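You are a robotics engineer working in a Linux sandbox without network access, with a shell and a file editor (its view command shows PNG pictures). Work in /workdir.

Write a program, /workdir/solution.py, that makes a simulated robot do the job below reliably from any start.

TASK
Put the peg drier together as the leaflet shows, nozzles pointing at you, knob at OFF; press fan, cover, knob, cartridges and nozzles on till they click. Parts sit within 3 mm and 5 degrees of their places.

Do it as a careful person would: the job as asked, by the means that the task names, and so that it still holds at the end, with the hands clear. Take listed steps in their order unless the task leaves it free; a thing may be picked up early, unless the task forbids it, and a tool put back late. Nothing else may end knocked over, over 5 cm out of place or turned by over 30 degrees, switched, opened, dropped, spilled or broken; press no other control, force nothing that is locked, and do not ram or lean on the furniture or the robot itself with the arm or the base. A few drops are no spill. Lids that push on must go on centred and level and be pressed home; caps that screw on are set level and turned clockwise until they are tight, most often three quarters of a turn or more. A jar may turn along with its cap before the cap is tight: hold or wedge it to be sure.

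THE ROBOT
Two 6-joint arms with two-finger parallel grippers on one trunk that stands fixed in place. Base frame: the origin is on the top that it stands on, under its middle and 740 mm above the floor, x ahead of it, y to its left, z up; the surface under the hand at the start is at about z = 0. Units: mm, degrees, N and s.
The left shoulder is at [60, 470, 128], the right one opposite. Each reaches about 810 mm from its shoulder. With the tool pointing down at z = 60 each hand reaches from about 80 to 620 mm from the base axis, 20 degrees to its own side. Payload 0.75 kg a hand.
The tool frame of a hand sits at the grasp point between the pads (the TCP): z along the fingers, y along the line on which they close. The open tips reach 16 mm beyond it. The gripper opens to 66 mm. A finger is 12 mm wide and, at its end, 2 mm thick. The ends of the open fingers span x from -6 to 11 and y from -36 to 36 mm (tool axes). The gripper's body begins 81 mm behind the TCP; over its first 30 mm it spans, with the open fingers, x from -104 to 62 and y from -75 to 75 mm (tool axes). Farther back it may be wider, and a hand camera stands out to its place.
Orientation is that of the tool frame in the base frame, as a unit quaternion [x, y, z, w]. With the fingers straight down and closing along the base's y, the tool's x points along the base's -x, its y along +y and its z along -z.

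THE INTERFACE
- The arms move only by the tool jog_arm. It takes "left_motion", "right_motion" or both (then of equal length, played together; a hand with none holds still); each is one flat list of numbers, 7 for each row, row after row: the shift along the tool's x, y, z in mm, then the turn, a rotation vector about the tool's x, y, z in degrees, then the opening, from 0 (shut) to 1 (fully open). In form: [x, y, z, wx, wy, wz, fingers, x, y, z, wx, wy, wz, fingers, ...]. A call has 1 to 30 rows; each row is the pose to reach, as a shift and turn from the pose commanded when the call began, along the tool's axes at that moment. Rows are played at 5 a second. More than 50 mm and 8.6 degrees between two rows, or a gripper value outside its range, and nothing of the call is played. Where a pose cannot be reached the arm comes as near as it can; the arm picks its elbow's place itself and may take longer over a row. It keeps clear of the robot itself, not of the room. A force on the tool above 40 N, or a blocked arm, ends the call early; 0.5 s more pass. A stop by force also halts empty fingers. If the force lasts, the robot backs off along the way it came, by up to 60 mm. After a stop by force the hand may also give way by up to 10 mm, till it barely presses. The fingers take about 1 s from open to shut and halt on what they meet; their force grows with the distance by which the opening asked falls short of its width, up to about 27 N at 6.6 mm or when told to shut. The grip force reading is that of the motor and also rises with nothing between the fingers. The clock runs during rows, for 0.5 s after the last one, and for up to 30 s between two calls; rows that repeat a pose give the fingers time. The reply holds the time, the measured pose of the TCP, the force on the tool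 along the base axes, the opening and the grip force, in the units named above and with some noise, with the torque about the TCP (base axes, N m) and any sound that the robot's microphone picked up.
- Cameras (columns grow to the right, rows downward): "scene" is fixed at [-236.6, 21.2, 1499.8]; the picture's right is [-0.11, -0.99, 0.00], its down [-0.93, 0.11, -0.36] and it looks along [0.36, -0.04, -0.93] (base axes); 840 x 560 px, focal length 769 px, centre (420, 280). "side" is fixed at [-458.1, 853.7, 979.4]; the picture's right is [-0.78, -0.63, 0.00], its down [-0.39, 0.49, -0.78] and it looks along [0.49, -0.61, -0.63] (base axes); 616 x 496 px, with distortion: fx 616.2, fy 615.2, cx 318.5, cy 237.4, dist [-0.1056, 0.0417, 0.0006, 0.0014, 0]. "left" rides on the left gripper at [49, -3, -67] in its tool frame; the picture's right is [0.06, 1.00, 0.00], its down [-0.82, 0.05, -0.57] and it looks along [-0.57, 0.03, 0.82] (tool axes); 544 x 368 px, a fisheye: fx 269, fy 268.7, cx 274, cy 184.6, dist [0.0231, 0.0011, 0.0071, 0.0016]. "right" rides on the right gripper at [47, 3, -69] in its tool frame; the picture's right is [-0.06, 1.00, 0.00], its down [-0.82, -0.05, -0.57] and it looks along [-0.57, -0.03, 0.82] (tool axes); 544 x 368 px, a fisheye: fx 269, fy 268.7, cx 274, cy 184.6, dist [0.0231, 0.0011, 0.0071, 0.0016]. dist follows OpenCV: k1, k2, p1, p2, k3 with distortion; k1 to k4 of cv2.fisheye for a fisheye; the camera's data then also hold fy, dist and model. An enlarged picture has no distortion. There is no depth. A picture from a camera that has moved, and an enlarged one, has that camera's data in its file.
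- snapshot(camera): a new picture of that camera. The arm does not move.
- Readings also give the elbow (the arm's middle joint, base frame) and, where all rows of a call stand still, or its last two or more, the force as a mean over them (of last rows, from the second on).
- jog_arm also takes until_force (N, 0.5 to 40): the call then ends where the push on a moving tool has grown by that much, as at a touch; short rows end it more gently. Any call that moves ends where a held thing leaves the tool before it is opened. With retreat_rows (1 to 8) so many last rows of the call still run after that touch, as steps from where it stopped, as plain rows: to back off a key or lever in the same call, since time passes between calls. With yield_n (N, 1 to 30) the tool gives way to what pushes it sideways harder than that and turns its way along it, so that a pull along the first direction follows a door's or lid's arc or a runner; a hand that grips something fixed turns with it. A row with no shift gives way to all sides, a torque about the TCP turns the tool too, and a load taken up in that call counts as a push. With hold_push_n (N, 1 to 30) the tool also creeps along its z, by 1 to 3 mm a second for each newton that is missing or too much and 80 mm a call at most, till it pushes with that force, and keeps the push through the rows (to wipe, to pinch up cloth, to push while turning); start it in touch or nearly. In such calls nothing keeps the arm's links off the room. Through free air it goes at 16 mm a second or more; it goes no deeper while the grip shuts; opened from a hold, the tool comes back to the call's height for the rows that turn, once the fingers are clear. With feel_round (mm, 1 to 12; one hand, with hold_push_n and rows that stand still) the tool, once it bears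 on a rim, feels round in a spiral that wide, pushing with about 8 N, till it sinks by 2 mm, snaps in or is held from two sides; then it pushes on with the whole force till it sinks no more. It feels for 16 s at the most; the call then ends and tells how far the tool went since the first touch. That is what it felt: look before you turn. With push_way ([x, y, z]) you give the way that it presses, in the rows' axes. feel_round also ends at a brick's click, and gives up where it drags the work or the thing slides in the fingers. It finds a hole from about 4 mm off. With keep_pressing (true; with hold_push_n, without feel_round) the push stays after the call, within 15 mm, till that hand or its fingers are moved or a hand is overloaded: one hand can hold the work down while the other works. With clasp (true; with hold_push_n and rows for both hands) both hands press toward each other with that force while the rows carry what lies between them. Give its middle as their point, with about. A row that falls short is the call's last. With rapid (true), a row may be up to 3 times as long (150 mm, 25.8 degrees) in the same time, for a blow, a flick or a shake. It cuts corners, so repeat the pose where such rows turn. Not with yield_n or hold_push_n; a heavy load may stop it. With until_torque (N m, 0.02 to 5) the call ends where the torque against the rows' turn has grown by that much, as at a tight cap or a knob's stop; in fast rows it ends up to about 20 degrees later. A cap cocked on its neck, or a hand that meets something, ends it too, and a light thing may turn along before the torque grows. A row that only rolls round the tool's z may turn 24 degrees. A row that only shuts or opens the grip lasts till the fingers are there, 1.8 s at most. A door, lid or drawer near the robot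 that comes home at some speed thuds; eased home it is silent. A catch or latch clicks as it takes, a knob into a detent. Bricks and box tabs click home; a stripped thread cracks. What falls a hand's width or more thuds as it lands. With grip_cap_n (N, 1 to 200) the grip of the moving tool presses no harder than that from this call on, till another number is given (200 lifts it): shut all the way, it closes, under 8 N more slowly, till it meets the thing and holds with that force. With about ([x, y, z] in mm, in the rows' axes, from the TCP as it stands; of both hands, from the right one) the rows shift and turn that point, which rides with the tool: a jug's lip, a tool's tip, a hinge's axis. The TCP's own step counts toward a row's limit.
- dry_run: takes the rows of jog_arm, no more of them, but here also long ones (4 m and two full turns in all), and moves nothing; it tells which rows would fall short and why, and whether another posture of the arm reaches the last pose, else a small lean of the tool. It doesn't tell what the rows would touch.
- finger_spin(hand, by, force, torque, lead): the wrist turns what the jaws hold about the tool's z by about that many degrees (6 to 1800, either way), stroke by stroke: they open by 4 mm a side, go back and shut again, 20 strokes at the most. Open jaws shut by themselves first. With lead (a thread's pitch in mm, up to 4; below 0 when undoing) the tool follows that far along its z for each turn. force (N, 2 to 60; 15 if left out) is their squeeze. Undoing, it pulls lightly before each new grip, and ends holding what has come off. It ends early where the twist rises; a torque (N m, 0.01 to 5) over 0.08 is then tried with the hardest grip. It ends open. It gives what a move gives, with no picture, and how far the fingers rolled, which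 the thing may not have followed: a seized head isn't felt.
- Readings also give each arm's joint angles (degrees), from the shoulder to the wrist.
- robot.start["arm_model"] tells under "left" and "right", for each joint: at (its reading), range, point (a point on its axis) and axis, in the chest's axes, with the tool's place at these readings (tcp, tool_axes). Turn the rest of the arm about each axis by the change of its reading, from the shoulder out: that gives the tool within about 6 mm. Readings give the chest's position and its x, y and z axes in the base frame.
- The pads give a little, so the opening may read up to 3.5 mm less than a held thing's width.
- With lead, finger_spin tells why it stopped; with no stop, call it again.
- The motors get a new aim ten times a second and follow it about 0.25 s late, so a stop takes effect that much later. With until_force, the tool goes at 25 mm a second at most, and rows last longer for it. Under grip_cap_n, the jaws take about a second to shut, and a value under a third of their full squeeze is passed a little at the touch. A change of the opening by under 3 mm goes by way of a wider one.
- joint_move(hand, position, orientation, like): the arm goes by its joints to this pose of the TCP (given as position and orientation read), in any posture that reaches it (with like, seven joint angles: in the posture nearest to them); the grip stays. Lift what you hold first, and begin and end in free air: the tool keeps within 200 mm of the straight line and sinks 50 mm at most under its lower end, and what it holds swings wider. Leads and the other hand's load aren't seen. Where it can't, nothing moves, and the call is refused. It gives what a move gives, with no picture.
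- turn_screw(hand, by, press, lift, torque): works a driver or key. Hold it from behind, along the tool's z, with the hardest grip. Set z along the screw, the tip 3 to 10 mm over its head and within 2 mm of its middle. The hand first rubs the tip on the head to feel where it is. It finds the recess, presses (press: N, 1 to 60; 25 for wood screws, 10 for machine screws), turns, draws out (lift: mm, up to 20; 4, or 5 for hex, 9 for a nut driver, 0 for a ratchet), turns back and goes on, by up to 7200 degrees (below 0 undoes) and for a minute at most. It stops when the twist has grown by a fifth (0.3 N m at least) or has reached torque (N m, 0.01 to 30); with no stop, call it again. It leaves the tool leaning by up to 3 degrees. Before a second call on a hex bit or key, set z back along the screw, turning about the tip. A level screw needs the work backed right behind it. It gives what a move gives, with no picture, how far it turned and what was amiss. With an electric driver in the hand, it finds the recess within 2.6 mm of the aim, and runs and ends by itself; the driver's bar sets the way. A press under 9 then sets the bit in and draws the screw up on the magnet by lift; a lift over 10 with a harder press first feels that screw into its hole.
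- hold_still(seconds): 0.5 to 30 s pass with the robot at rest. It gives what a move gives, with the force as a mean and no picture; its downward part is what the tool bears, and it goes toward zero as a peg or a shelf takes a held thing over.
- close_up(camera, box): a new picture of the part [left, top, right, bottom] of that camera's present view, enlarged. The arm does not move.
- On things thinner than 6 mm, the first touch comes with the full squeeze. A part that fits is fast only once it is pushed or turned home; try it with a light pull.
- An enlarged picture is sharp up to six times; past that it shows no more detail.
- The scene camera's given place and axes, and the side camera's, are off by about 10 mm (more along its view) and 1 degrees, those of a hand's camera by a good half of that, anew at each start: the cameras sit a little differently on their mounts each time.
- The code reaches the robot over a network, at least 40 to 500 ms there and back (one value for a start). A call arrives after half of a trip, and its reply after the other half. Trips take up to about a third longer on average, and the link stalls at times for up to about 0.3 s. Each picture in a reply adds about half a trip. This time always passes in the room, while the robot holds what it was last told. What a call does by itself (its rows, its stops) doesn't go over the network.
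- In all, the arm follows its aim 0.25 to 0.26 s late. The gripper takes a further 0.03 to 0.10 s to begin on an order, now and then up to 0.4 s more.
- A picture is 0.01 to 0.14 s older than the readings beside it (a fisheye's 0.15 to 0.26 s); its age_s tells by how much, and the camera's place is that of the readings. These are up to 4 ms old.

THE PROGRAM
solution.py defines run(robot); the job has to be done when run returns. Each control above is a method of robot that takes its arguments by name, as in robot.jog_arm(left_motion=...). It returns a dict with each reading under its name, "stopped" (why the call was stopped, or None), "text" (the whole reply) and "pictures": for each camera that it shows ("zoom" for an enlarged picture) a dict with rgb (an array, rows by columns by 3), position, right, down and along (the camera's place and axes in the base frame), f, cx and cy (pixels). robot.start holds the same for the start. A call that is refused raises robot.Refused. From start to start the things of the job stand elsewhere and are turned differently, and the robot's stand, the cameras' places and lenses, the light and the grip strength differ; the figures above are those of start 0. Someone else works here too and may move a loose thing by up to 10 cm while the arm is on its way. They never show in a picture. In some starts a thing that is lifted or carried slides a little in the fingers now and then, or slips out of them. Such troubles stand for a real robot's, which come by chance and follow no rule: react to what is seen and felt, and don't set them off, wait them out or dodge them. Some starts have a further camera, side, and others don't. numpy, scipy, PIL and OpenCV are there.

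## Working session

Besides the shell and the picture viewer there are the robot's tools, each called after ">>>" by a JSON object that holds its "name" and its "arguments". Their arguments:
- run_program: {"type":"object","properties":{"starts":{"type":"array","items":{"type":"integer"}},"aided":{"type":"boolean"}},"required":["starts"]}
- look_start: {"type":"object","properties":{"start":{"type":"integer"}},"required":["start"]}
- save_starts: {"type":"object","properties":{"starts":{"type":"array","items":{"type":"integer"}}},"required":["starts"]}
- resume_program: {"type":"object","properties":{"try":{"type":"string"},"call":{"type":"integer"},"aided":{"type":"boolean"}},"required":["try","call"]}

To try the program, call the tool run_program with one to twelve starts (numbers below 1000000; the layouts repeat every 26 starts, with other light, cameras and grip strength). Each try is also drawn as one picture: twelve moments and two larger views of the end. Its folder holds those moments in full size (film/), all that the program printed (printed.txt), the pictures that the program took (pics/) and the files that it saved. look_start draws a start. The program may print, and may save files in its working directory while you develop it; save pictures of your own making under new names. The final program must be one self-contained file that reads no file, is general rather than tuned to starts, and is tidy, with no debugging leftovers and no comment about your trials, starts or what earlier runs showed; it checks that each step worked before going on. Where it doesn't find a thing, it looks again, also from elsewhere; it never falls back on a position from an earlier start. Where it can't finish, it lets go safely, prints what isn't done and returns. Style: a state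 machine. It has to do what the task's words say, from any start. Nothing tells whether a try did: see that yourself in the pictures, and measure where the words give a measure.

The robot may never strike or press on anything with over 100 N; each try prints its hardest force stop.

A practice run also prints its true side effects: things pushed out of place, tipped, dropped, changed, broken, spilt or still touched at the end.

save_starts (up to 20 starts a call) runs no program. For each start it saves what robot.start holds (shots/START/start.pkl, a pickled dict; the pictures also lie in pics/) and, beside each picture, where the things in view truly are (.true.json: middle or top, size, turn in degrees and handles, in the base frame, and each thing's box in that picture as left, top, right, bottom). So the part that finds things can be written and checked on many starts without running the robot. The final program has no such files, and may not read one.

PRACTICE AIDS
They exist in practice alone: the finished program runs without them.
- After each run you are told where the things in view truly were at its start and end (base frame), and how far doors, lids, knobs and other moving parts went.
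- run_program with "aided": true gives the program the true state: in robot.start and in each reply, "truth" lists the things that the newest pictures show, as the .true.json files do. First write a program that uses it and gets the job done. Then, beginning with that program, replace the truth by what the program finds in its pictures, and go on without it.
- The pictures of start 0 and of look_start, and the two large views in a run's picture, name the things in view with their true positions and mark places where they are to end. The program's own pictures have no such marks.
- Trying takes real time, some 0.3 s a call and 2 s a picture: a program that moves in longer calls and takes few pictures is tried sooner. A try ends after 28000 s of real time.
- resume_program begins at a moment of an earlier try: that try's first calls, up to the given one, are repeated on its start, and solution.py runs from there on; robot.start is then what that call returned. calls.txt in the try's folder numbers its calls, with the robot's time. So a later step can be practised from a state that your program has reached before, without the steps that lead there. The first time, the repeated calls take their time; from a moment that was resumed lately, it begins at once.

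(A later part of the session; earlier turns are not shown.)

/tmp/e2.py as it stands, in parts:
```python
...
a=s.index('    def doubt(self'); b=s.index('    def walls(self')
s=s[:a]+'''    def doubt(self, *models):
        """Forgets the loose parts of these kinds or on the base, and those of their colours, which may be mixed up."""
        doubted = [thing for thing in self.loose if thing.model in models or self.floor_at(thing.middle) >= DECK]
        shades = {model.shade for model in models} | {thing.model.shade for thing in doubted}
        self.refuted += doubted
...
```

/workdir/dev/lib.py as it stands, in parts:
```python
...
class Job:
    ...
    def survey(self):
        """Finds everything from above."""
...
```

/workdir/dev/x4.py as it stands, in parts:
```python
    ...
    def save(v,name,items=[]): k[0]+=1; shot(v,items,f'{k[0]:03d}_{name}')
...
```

```bash
cd /workdir && cat src/g_calibration.py; cat src/e_survey.py
```

```text
# ---------------------------------------------------------------- calibration against the base

BASE_SPREAD = [40, 40, 6]
OFFSET_SPREAD = [2, 2, 2, 2, 2, 2]
MOUNT_SPREAD = [5, 5, 7, 0.6, 0.6, 0.6]
FOOT_SPREAD = [4, 4, 2, 0.3, 0.3, 0.01]


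def calibration_postures(arm, target, solids, count=7):
    """Postures that see the target and differ from one another as much as they can."""
    options = np.vstack([viewpoints(arm, target, distance, solids, 29)[0] for distance in (260, 320)])
    options = options[(slack(options) > 12) & (np.abs(options[:, 3]) < 70)]
    if len(options) < count:
        raise Setback(f"the {arm.side} arm cannot look at the base")
    chosen = [np.median(options, 0)]
    for _ in range(count):
        chosen += [options[norm((options[:, None] - np.array(chosen)) * [2, 2, 1, 1, 1.5, 0.5]).min(1).argmax()]]
    return sorted(chosen[1:], key=lambda joints: joints[5])


def adjust(sightings, base):
    """Corrects the arms and the base's pose till the sightings agree; gives the misfit of each in mm.

    `sightings` holds for each arm a list of its joint readings, each with the base's pose as the camera saw it.
    """
    start = base.pose

    def misfits(values):
        base.pose, errors = start @ shift(*values[:2]) @ turn(Z, values[2]), []
        for (arm, seen), (offsets, mount, foot) in zip(sightings.items(), values[3:].reshape(-1, 3, 6)):
            arm.offsets, arm.mount, arm.foot = offsets, pose_of(mount), arm.nominal @ pose_of(foot)
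            joints, poses = map(np.array, zip(*seen))
            errors += [motion_of(inv(base.pose) @ arm.tool_at(joints + offsets) @ arm.camera @ poses)]
        return np.vstack(errors) * [1, 1, 1, 3.5, 3.5, 3.5]

    spread = np.array(BASE_SPREAD + (OFFSET_SPREAD + MOUNT_SPREAD + FOOT_SPREAD) * len(sightings))
    best = least_squares(lambda values: np.append(misfits(values) / 0.35, values / spread), np.zeros(len(spread)),
                         loss="soft_l1", x_scale=spread, max_nfev=25)
    return norm(misfits(best.x))


# ---------------------------------------------------------------- finding things

TRUNK = [lathe((30, 0), (30, 620)), block((-200, 60), (-105, 105), (590, 760))]
FEET = [lathe((58, 0), (58, 30))] + [
    solid.at(shift(x, y)) for x, y, _ in SHOULDERS.values()
    for solid in (lathe((105, 0), (105, 22)), lathe((80, 0), (80, 175)), block((-200, 0), (-50, 50), (0, 75)))]
GUARDS = [lathe((112, 0), (113, 88)).at(shift(x, y)) for x, y, _ in SHOULDERS.values()]
FLOOR = block((-900, 1500), (-1200, 1500), (-60, -2))
WALLS = [block((400, 900), (-1200, 1500), (0, 1500)), block((-1200, 900), (-1000, -600), (0, 1500)),
         block((-900, 900), (640, 1500), (0, 300))]
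CLUTTER = block((-300, 900), (-900, 1500), (-60, 170))
LEAST_MERIT = 0.45
CAUTION = 0.15


def find_fixture(view, model, place, yaws, radius):
    """The pose of a large thing that stands within a radius of the place, turned by one of the angles."""
    coarse = view.part(np.array([(0, 0), view.size]), 0, 1 / 3)
    guesses = search(view, model, shift(*place) @ turn(Z, yaws), radius, view.screens)[:4]
    pose, agreement = best_of(fit([coarse], model, guess, [10, 10, 0.3, 0.2, 0.2, 2], 8, tries=2) for guess in guesses)
    if agreement < 0.35:
        raise Setback(f"the {model.name} was not found")
    return level(pose, place[Z])


def find_base(view):
    """The base's pose as the view shows it; the white labels round the knob's pin tell its front."""
    guess = find_fixture(view, BASE, (320, 0, DECK), np.arange(0, 180, 3.0), 300)
    spots = np.vstack([LABELS + step for step in product(range(-6, 7, 2), range(-4, 5, 2), [0])])
    guess = max(guess @ turn(Z, np.array([0, 180])),
                key=lambda pose: sample(view.channel("bright"), view.pixels(carry(pose, spots))[None]).mean())
    return fit([view], BASE, guess, [10, 10, 20, 0.3, 0.3, 3], 4)[0]


def clues(view, shade):
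    """The pixels that may belong to a part which shows in this shade."""
    if shade in HUES:
        return view.channel(shade) > 0.15
    slope = norm(np.dstack(np.gradient(view.channel("bright"))))
    return cv2.morphologyEx(np.uint8(slope > 0.03), cv2.MORPH_CLOSE, np.ones((9, 9))) & view.known > 0


def likeness(view, thing):
    """How far the picture shows a part's outline, and its colour within, from 0 to 1."""
    points = outline(view, thing.model, thing.pose)[0]
    inside = view.silhouette(thing.solids()) & (view.known > 0)
    if not (len(points) and inside.any()):
        return 0.0
    shown = np.mean(view.shows(points) & ~view.hidden(points, view.screens, 1.5))
    if thing.model.shade in HUES:
        coloured = clues(view, thing.model.shade)[inside]
    else:
        coloured = (view.rgb[inside].mean(1) > 0.6) == (thing.model is TUBE)
    return np.sqrt(shown) * min(1.0, coloured.mean() / 0.6)


def play_of(thing, rise=1.5):
    """How far a resting part may be off a guess, along and about upright axes."""
    if thing.upright:
        return [8, 8, rise, 0.4, 0.4, 10 if thing.model.period else 0.1]
    return [8, 8, rise, 4, 4, 10]


def squared(model, pose):
    """The pose of a round part that lies or leans, spun so that its y axis is level."""
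    if model.period or tilt_of(pose) < 10:
        return pose
    return pose @ turn(Z, np.degrees(np.arctan2(-pose[Z, Y], -pose[Z, X])))


class World:
    """What stands where."""

    def __init__(self):
        self.table, self.leaflet, self.rack, self.base = (Thing(model, None) for model in (TABLE, LEAFLET, RACK, BASE))
        self.steps, self.loose, self.refuted, self.in_hand = leaflet_steps(), [], [], None
        self.seats, self.caution = [seat for step in self.steps for seat in step], CAUTION

    def at_seat(self, seat):
        return Thing(seat.model, self.base.pose @ seat.pose)

    @property
    def seated(self):
        return [self.at_seat(seat) for seat in self.seats if seat.filled]

    def beside(self, pose):
        """The solids of the parts that are seated elsewhere than over this pose."""
        return solids_of(thing for thing in self.seated if norm((thing.middle - place_of(pose))[:2]) > 55)

    def missing(self, model):
        wanted = sum(seat.model is model and not seat.filled for seat in self.seats)
        return wanted - sum(thing.model is model for thing in filter(None, [*self.loose, self.in_hand]))

    @property
    def complete(self):
        return all(self.missing(model) <= 0 for model in HOLDS)

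    def forget(self, thing):
        self.loose.remove(thing)
        self.refuted.append(thing)

    def doubt(self, *models):
        """Forgets the loose parts of these kinds or on the base, and those of their colours, which may be mixed up."""
        doubted = [thing for thing in self.loose if thing.model in models or self.floor_at(thing.middle) >= DECK]
        shades = {model.shade for model in models} | {thing.model.shade for thing in doubted}
        self.refuted += doubted
        self.loose = [thing for thing in self.loose if thing.model.shade not in shades]

    def walls(self):
        return [wall.at(self.table.pose) for wall in WALLS]

    def fixtures(self):
        return self.walls() + TRUNK + FEET + solids_of([self.leaflet, self.rack])

    def things(self, without=()):
        return solids_of(thing for thing in [self.base] + self.loose + self.seated if thing not in without)

    def obstacles(self, without=()):
        """All that an arm must keep clear of; the robot refuses to take a hand into the guards round its feet."""
        return [FLOOR] + GUARDS + self.fixtures() + self.things(without)

    def find_fixtures(self, view):
        arms = view.screens
        self.leaflet.pose = find_fixture(view, LEAFLET, (520, 0, 0), np.arange(-120, -59, 2.0), 200)
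        self.rack.pose = find_fixture(view, RACK, (400, -300, 0), np.arange(0, 360, 4.0), 300)
        view.screens = arms + self.leaflet.solids() + FEET
        self.table.pose = find_fixture(view, TABLE, (320, -25, 0), np.arange(-3, 3.1, 0.5), 150)
        view.screens = arms

    def follow_base(self, view):
        """Finds the base anew unless it still stands where it stood."""
        pose, agreement = self.fit_base(view, self.base.pose)
        if agreement < 0.85:
            found = level(find_base(view), DECK)
            if self.seated and found[:3, X] @ self.base.pose[:3, X] < 0:
                found = found @ turn(Z, 180)
            pose, agreement = best_of([(pose, agreement), self.fit_base(view, found)])
        if norm(motion_of(inv(self.base.pose) @ pose)) > 3:
            self.base.pose = level(pose, DECK)

    def fit_base(self, view, guess):
        arms = view.screens
        view.screens = arms + solids_of(Thing(seat.model, guess @ seat.pose) for seat in self.seats if seat.filled)
        found = fit([view], BASE, guess, [5, 5, 0.3, 0.1, 0.1, 2], 5)
        view.screens = arms
        return found

    def review(self, view):
        """Keeps the loose parts that the view hides, and those that it shows where a hand's camera saw them."""
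        arms, kept = view.screens, []
        for thing in self.loose:
            view.screens = arms + TRUNK + self.leaflet.solids() + FEET + self.things([thing, self.base])
            near = view.part(view.pixels(thing.corners).clip(0, view.size), 30)
            points = carry(thing.pose, thing.model.beads[:, :3])
            pose, agreement = fit([near], thing.model, thing.pose, [4, 4, 0.3, 0.3, 0.3, 2], 6)
            hidden = np.mean(near.hidden(points, near.screens, 10) | ~near.shows(points)) > 0.5
            if hidden or thing.examined and agreement * likeness(near, Thing(thing.model, pose)) > 0.4:
                kept.append(thing)
        self.loose, view.screens = kept, arms

    def floor_at(self, place, model=None):
        """The height of what a part would stand on there; tubes stand in the holes of the rack's ledge."""
        trays = solids_of(thing for thing in self.seated if thing.model is TRAY)
        tops = [solid for solid in self.rack.solids()[:1 if model is TUBE else 2] + self.base.solids()[:1] + trays
                if solid.heights(np.append(place[:2], solid.high[Z] - 3)).max() < 0]
        return max([solid.high[Z] for solid in tops], default=0.0)

    def onto_floor(self, view, model, pose):
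        """The pose slid along the line of sight till the part rests on what is under it."""
        middle, corners = carry(pose, [model.middle])[0], carry(pose, model.corners)
        lowest = corners[:, Z].min()
        foot = corners[corners[:, Z] < lowest + 3].mean(0)
        for floor in (DECK + TRAY.height, DECK, 32, 8, 0):
            slide = view.point_at(view.pixels(middle), floor + middle[Z] - lowest) - middle
            if floor == 0 or abs(self.floor_at(foot + slide, model) - floor) < 3:
                return shift(*slide) @ pose

    def explanations(self, view, model, pixel, blanks):
        """Yields the ways in which a part of this kind could rest at the pixel, each after its merit."""
        for index, rest in enumerate(model.rests):
            turns = turn(Z, np.arange(0, 360 if index else model.period + 1e-6, np.clip(500 / model.radius, 6, 15)))
            place = view.point_at(pixel, carry(rest, [model.middle])[0, Z])
            for guess in search(view, model, shift(*place[:2]) @ turns @ rest, model.radius + 8, blanks)[:3]:
                thing = Thing(model, search(view, model, self.onto_floor(view, model, guess)[None], 12, blanks)[0])
                near = view.part(view.pixels(thing.corners).clip(0, view.size), 30, 0.75)
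                thing.pose, agreement = fit([near], model, thing.pose, play_of(thing, 6), 3, tries=2)
                merit = agreement * likeness(near, thing) * (1 if index == 0 else 0.9 if model.height > 35 else 0.6)
                thing.pose = squared(model, self.onto_floor(view, model, thing.pose))
                doubts = sum(other.model is model and norm(other.middle - thing.middle) < 12 for other in self.refuted)
                yield merit * (1 - 1.7 * self.caution) ** doubts, thing

    def best_explanation(self, view, model, pixel, blanks):
        """Marks the merit down for look-alikes: straight edges pass for a lying tube, the empty well for a filter."""
        merit, thing = max(self.explanations(view, model, pixel, blanks), key=itemgetter(0))
        in_well = norm(carry(inv(self.base.pose), [thing.middle])[0, :2] - WELL) < 25 and not self.seats[0].filled
        suspicion = 1 + 3 * in_well if model is FILTER else model is TUBE and not thing.upright
        return merit - self.caution * suspicion, thing

    def find_parts(self, view):
        """Looks for the parts that are not yet accounted for, and adds them to the loose ones."""
        room = view.silhouette([block((-390, 390), (-588, 588), (-1, 0)).at(self.table.pose)])
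        rounds = [("teal", True), ("green", True), ("red", True), ("orange", True), ("any", False), ("any", True)]
        for shade, anywhere in rounds:
            wanted = [model for model in HOLDS if model.shade == shade for _ in range(self.missing(model))]
            backdrop = self.leaflet.solids() + view.screens + FEET * (shade == "any")
            backdrop += [] if anywhere else solids_of([self.base, self.rack])
            finds = self.patches(view, wanted, clues(view, shade) & room, backdrop) if wanted else []
            merits = np.array([[find[model][0] for model in wanted] for find in finds]).reshape(len(finds), len(wanted))
            for row, column in zip(*linear_sum_assignment(merits, maximize=True)):
                if merits[row, column] > LEAST_MERIT:
                    self.loose.append(finds[row][wanted[column]][1])

    def patches(self, view, wanted, mask, backdrop):
        """For each patch of the mask that may be one of the wanted parts, its best explanation as each kind."""
        scale, arms = view.scale_at(view.point_at(view.size / 2, 0)), view.screens
        known = solids_of(self.loose + [thing for thing in self.seated if thing.model is not TRAY or TRAY in wanted])
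        mask, finds, sure = mask & ~view.silhouette(backdrop + known, 5 / scale), [], 0
        for _ in range(16):
            _, density, _, pixel = cv2.minMaxLoc(cv2.blur(np.float32(mask), (int(16 / scale) | 1,) * 2))
            if density < 0.3 or sure == len(wanted):
                break
            view.screens = arms + known
            find = {model: self.best_explanation(view, model, pixel, known) for model in dict.fromkeys(wanted)}
            merit, thing = max(find.values(), key=itemgetter(0))
            if merit > LEAST_MERIT:
                finds, known, sure = finds + [find], known + thing.solids(), sure + (merit > 0.6)
                mask &= ~view.silhouette(thing.solids(), 6 / scale)
            else:
                mask &= cv2.circle(np.ones(mask.shape, np.uint8), pixel, int(22 / scale), 0, -1) > 0
        view.screens = arms
        return finds
```

```bash
cd /workdir && echo "== 13"; head -22 runs/030_start13/log.txt | cut -c1-140; echo "== 91"; head -50 runs/030_start91/log.txt | cut -c1-120; echo "== 323"; grep -v "^      \|fit " runs/030_start323/log.txt | cut -c1-150 | head -34
```

```text
== 13
CALIBRATE #0 t=0
    fit 0014_calibrate_base a=0.57 [-4.8 -3.9 -3.8  0.5  7.3  0.7]
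    fit 0017_calibrate_base a=0.28 [-5.24 15.41 14.2   0.98  1.13 -1.71]
    fit 0020_calibrate_base a=0.70 [18.36 17.62 31.74 -8.26 -1.03  5.99]
    fit 0024_calibrate_base a=0.43 [ 18.08   3.63 -23.79  -2.16  -0.72   0.54]
    fit 0027_calibrate_base a=0.89 [  6.3   -7.48 -12.51   0.61   1.16  -1.46]
    fit 0030_calibrate_base a=0.88 [ 5.94  4.23  6.78 -3.29 -0.57  4.08]
    fit 0034_calibrate_base a=0.95 [ 2.21  0.74 -5.12 -0.46  0.37 -0.95]
  SETBACK the right arm cannot look at the base #37
RECOVER #37 t=80
CALIBRATE #39 t=82
    fit 0051_calibrate_base a=0.90 [-0.91  1.47  3.69 -0.9  -0.82  0.81]
    fit 0054_calibrate_base a=0.45 [ 12.99  -2.57 -14.84  -0.35   1.51   1.98]
    fit 0057_calibrate_base a=0.43 [11.44  4.81 15.02 -4.4   1.02  3.95]
    fit 0060_calibrate_base a=0.35 [-0.09 11.4  22.31  3.56  0.43 -0.04]
    fit 0065_calibrate_base a=0.89 [  7.21 -10.07 -12.91   2.1    1.24  -0.53]
    fit 0068_calibrate_base a=0.94 [ 3.59  3.14  4.9  -2.03  0.21  1.04]
    fit 0071_calibrate_base a=0.95 [ 1.45  1.61 -1.3  -0.13  0.11 -0.65]
  SETBACK the right arm cannot look at the base #74
RECOVER #74 t=152
CALIBRATE #76 t=154
    fit 0087_calibrate_base a=0.84 [-1.26 -2.63 -0.02  0.13  0.37 -0.43]
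== 91
CALIBRATE #0 t=0
    fit 0014_calibrate_base a=0.36 [-9.6  5.8  0.4 -2.5  9.  -2.3]
    fit 0017_calibrate_base a=0.25 [-3.72  0.29  1.26 -2.12  4.37  1.18]
    fit 0020_calibrate_base a=0.60 [17.94 12.11 25.37 -8.32 -0.37  5.56]
    fit 0025_calibrate_base a=0.80 [  6.04  -7.08 -14.76  -1.12   4.51  -2.25]
    fit 0029_calibrate_base a=0.42 [10.57 18.12 16.9  -3.49 -0.72  0.71]
    fit 0033_calibrate_base a=0.89 [ 0.39  1.68 -6.65 -1.01  1.95 -1.71]
    fit 0036_calibrate_base a=0.96 [ 2.94  1.09  3.25 -0.69  0.13 -0.78]
    fit 0041_calibrate_base a=0.91 [-2.8   2.17 -2.92  0.46  0.69 -0.2 ]
    fit 0044_calibrate_base a=0.83 [ 3.95 -1.85 -4.55  0.88 -0.37 -0.19]
    fit 0047_calibrate_base a=0.93 [-1.33  1.3  -0.07  0.4   0.65  0.31]
    fit 0050_calibrate_base a=0.88 [-0.73 -0.41  0.07  0.3   0.48  0.06]
    fit 0054_calibrate_base a=0.89 [ 1.52 -0.49  0.87  0.56 -0.74 -0.55]
    fit 0057_calibrate_base a=0.87 [ 0.09 -0.12 -0.16  0.08  0.09 -0.08]
    fit 0060_calibrate_base a=0.90 [ 0.39  0.2   0.09  0.2  -0.23  0.  ]
  SETBACK the sightings of the base do not agree #60
RECOVER #60 t=126
CALIBRATE #62 t=128
    fit 0077_calibrate_base a=0.86 [ 1.44 -2.81  0.44 -0.64 -0.63 -0.54]
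    fit 0080_calibrate_base a=0.49 [  6.08  -4.23 -11.01   1.65   3.88   2.8 ]
    fit 0083_calibrate_base a=0.40 [11.83 16.26 15.91 -4.43 -0.88  3.33]
    fit 0086_calibrate_base a=0.31 [-2.83  1.9  10.23  1.89  2.68 -0.39]
    fit 0090_calibrate_base a=0.95 [  6.52   2.78 -17.37   3.     5.8    1.78]
    fit 0093_calibrate_base a=0.96 [ 3.79  2.58  4.57 -0.84  0.13 -1.22]
    fit 0097_calibrate_base a=0.86 [ 7.1  -4.4  -9.12  0.1   0.68  0.18]
    fit 0102_calibrate_base a=0.89 [ 0.41 -0.81  0.01 -0.09 -0.12  1.07]
    fit 0105_calibrate_base a=0.93 [-0.51 -0.21 -1.42  0.54  0.37 -0.29]
    fit 0108_calibrate_base a=0.87 [-0.24 -0.74  0.3   0.67  0.08 -0.11]
    fit 0112_calibrate_base a=0.96 [ 1.1  -1.79 -1.72  0.39  0.24 -0.08]
    fit 0117_calibrate_base a=0.89 [ 0.36 -1.05  0.81  0.09 -0.29 -0.35]
    fit 0120_calibrate_base a=0.91 [ 0.3  -0.25 -0.6   0.07  0.06 -0.22]
    fit 0123_calibrate_base a=0.80 [-0.11 -0.06 -0.38  0.16 -0.29 -0.03]
  SETBACK the sightings of the base do not agree #123
RECOVER #123 t=248
CALIBRATE #125 t=252
    fit 0139_calibrate_base a=0.90 [ 2.44 -1.24 -0.04 -0.31  0.12 -1.09]
    fit 0142_calibrate_base a=0.79 [ 14.82  -1.84 -17.99   2.33   0.5    4.17]
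    fit 0146_calibrate_base a=0.89 [ 0.59  3.66  4.31 -2.47 -1.64  2.15]
    fit 0150_calibrate_base a=1.00 [ 2.15  2.77 -5.67  0.01  1.4   1.06]
    fit 0153_calibrate_base a=0.89 [-0.66  0.63  2.75  0.25 -0.27  0.37]
    fit 0156_calibrate_base a=0.94 [ 0.23 -0.66 -0.01 -0.74  0.47 -0.49]
    fit 0159_calibrate_base a=0.90 [ 0.54 -0.79  0.42  0.52 -0.98  0.04]
    fit 0164_calibrate_base a=0.88 [0.37 0.48 0.13 0.01 0.06 0.8 ]
    fit 0167_calibrate_base a=0.92 [ 0.06 -0.67 -1.68  0.69  0.22 -0.24]
    fit 0171_calibrate_base a=0.92 [ 0.08 -0.54 -0.2   0.89  0.48  0.31]
    fit 0174_calibrate_base a=0.80 [-0.48  0.26  0.82 -0.39  0.09 -0.01]
    fit 0178_calibrate_base a=0.90 [ 0.84  1.06  0.28  0.03 -0.55 -0.38]
    fit 0181_calibrate_base a=0.91 [-0.09  0.05 -0.38  0.08 -0.06 -0.1 ]
    fit 0184_calibrate_base a=0.79 [ 0.04 -0.12 -0.36  0.25 -0.39 -0.07]
SURVEY #184 t=376
== 323
CALIBRATE #0 t=0
SURVEY #60 t=114
    missing ['filter', 'cover', 'knob', 'tray', 'tube', 'tube', 'nozzle', 'nozzle', 'nozzle', 'nozzle'] base [424.99 -59.02  62.  ] -89.7
SEARCH #71 t=122
    missing ['filter', 'cover', 'knob', 'tray', 'tube', 'tube', 'nozzle', 'nozzle', 'nozzle', 'nozzle'] base [424.99 -59.02  62.  ] -89.7
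    missing ['filter', 'cover', 'knob', 'tray', 'tube', 'nozzle', 'nozzle', 'nozzle', 'nozzle'] base [424.99 -59.02  62.  ] -89.7
    missing ['filter', 'knob', 'tray', 'tube', 'nozzle', 'nozzle', 'nozzle', 'nozzle'] base [424.99 -59.02  62.  ] -89.7
    missing ['filter', 'knob', 'tray', 'tube', 'nozzle', 'nozzle', 'nozzle', 'nozzle'] base [424.99 -59.02  62.  ] -89.7
    missing ['filter', 'tray'] base [424.99 -59.02  62.  ] -89.7
    missing ['filter', 'tray'] base [424.99 -59.02  62.  ] -89.7
    missing ['filter'] base [424.99 -59.02  62.  ] -89.7
    missing ['filter'] base [424.99 -59.02  62.  ] -89.7
    missing ['filter'] base [424.99 -59.02  62.  ] -89.7
    missing [] base [424.99 -59.02  62.  ] -89.7
PLAN #122 t=357
  == left fan [289. 414.  16.] tilt 0 lean 35 head 45.0 cost 3.5 seat [  0.  45. -20.] cpu 0.2
APPROACH #122 t=357
PICK #125 t=363
    opening 12.7
LINE_UP #132 t=372
    peek [-0.  0.  0.] shown 0.57 q3 44
ENTER #138 t=382
PRESS #166 t=412
   ! heard: snap
CHECK #168 t=414
PLAN #173 t=420
  == left filter [215. 173.  13.] tilt 0 lean 35 head 30.0 cost 3.8 seat [ 0. 45. -7.] cpu 0.2
APPROACH #173 t=420
PICK #176 t=426
    opening 48.6
LINE_UP #183 t=436
    peek [0. 0. 0.] shown 0.32 q3 43
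ENTER #190 t=451
PRESS #202 t=462
```

```bash
cd /workdir && python - <<'E'
from PIL import Image
import glob
fs=[sorted(glob.glob('runs/030_start323/fits/*survey.jpg'))[0],sorted(glob.glob('runs/030_start79/fits/*survey.jpg'))[-1]]
ims=[Image.open(f) for f in fs]; print(fs,[i.size for i in ims])
ims=[i.resize((900,int(i.size[1]*900/i.size[0]))) for i in ims]
W=Image.new('RGB',(1800,max(i.size[1] for i in ims)))
for k,i in enumerate(ims): W.paste(i,(900*k,0))
W.save('v/a.png')
E
echo "== 79"; grep -v "^      \|fit \|APPROACH\|PICK\|opening\|LINE_UP\|peek\|ENTER\|PRESS\|RECOVER" runs/030_start79/log.txt | uniq | cut -c1-130 | head -52
```

```text
['runs/030_start323/fits/0071_survey.jpg', 'runs/030_start79/fits/1061_survey.jpg'] [(1939, 1336), (544, 544)]
== 79
CALIBRATE #0 t=0
SURVEY #63 t=118
    missing ['filter', 'cartridge', 'nozzle'] base [406.61 -15.04  62.  ] 83.1
SEARCH #73 t=127
    missing ['filter', 'cartridge', 'nozzle'] base [406.61 -15.04  62.  ] 83.1
    missing ['cartridge', 'nozzle'] base [406.61 -15.04  62.  ] 83.1
PLAN #138 t=303
  == left tube [167. -78.  81.] tilt 1 lean -25 head 255.0 cost 1.4 table [515. 555.   0.] cpu 5.3
SET_DOWN #150 t=330
PLAN #166 t=354
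  == left tube [516. 557.  81.] tilt 0 lean -25 head 255.0 cost 1.4 table [515. 555.   0.] cpu 1.8
TURN_BASE #166 t=354
SURVEY #209 t=416
    missing ['filter', 'cartridge', 'nozzle'] base [302.82   1.74  62.  ] 177.0
SEARCH #220 t=430
    missing ['filter', 'cartridge', 'nozzle'] base [302.82   1.74  62.  ] 177.0
    missing ['cartridge', 'nozzle'] base [302.82   1.74  62.  ] 177.0
PLAN #281 t=590
  == left tube [516. 557.  81.] tilt 0 lean -25 head 255.0 cost 1.4 table [515. 555.   0.] cpu 1.1
TURN_BASE #281 t=590
SURVEY #328 t=659
    missing ['filter', 'cartridge', 'nozzle'] base [303.29   2.56  62.  ] -89.7
SEARCH #340 t=675
    missing ['filter', 'cartridge', 'nozzle'] base [303.29   2.56  62.  ] -89.7
    missing ['cartridge'] base [303.29   2.56  62.  ] -89.7
PLAN #404 t=856
  == left fan [458. 348.  16.] tilt 0 lean 12 head 240.0 cost -0.8 seat [  0.  45. -20.] cpu 0.3
   ! heard: snap
CHECK #437 t=899
PLAN #442 t=905
  SETBACK no filter can be brought to its place #442
  == left fan [348.   3.  58.] tilt 0 lean 12 head 240.0 cost -0.8 seat [  0.  45. -20.] cpu 3.2
SURVEY #445 t=912
    missing ['filter', 'cartridge'] base [303.16   2.69  62.  ] -89.7
SEARCH #458 t=923
    missing ['filter', 'cartridge'] base [303.16   2.69  62.  ] -89.7
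    missing ['cartridge'] base [303.16   2.69  62.  ] -89.7
PLAN #529 t=1117
  == left filter [109. 287.  13.] tilt 0 lean 12 head 285.0 cost 0.1 seat [ 0. 45. -7.] cpu 0.2
CHECK #562 t=1161
PLAN #568 t=1169
  == left cover [226. 462.  12.] tilt 0 lean 12 head 345.0 cost -0.9 seat [ 0. 45.  0.] cpu 0.2
   ! heard: snap
CHECK #606 t=1217
PLAN #611 t=1223
  == right cartridge [ 179. -205.   20.] tilt 1 lean 35 head 90.0 cost 1.0 seat [58.1 -4.5  0. ] cpu 0.5
   ! heard: snap
CHECK #646 t=1275
PLAN #651 t=1280
  SETBACK no cartridge can be brought to its place #651
  == right cartridge [298. -55.  83.] tilt 1 lean 35 head 90.0 cost 1.0 seat [58.1 -4.5  0. ] cpu 2.1
SURVEY #653 t=1284
```

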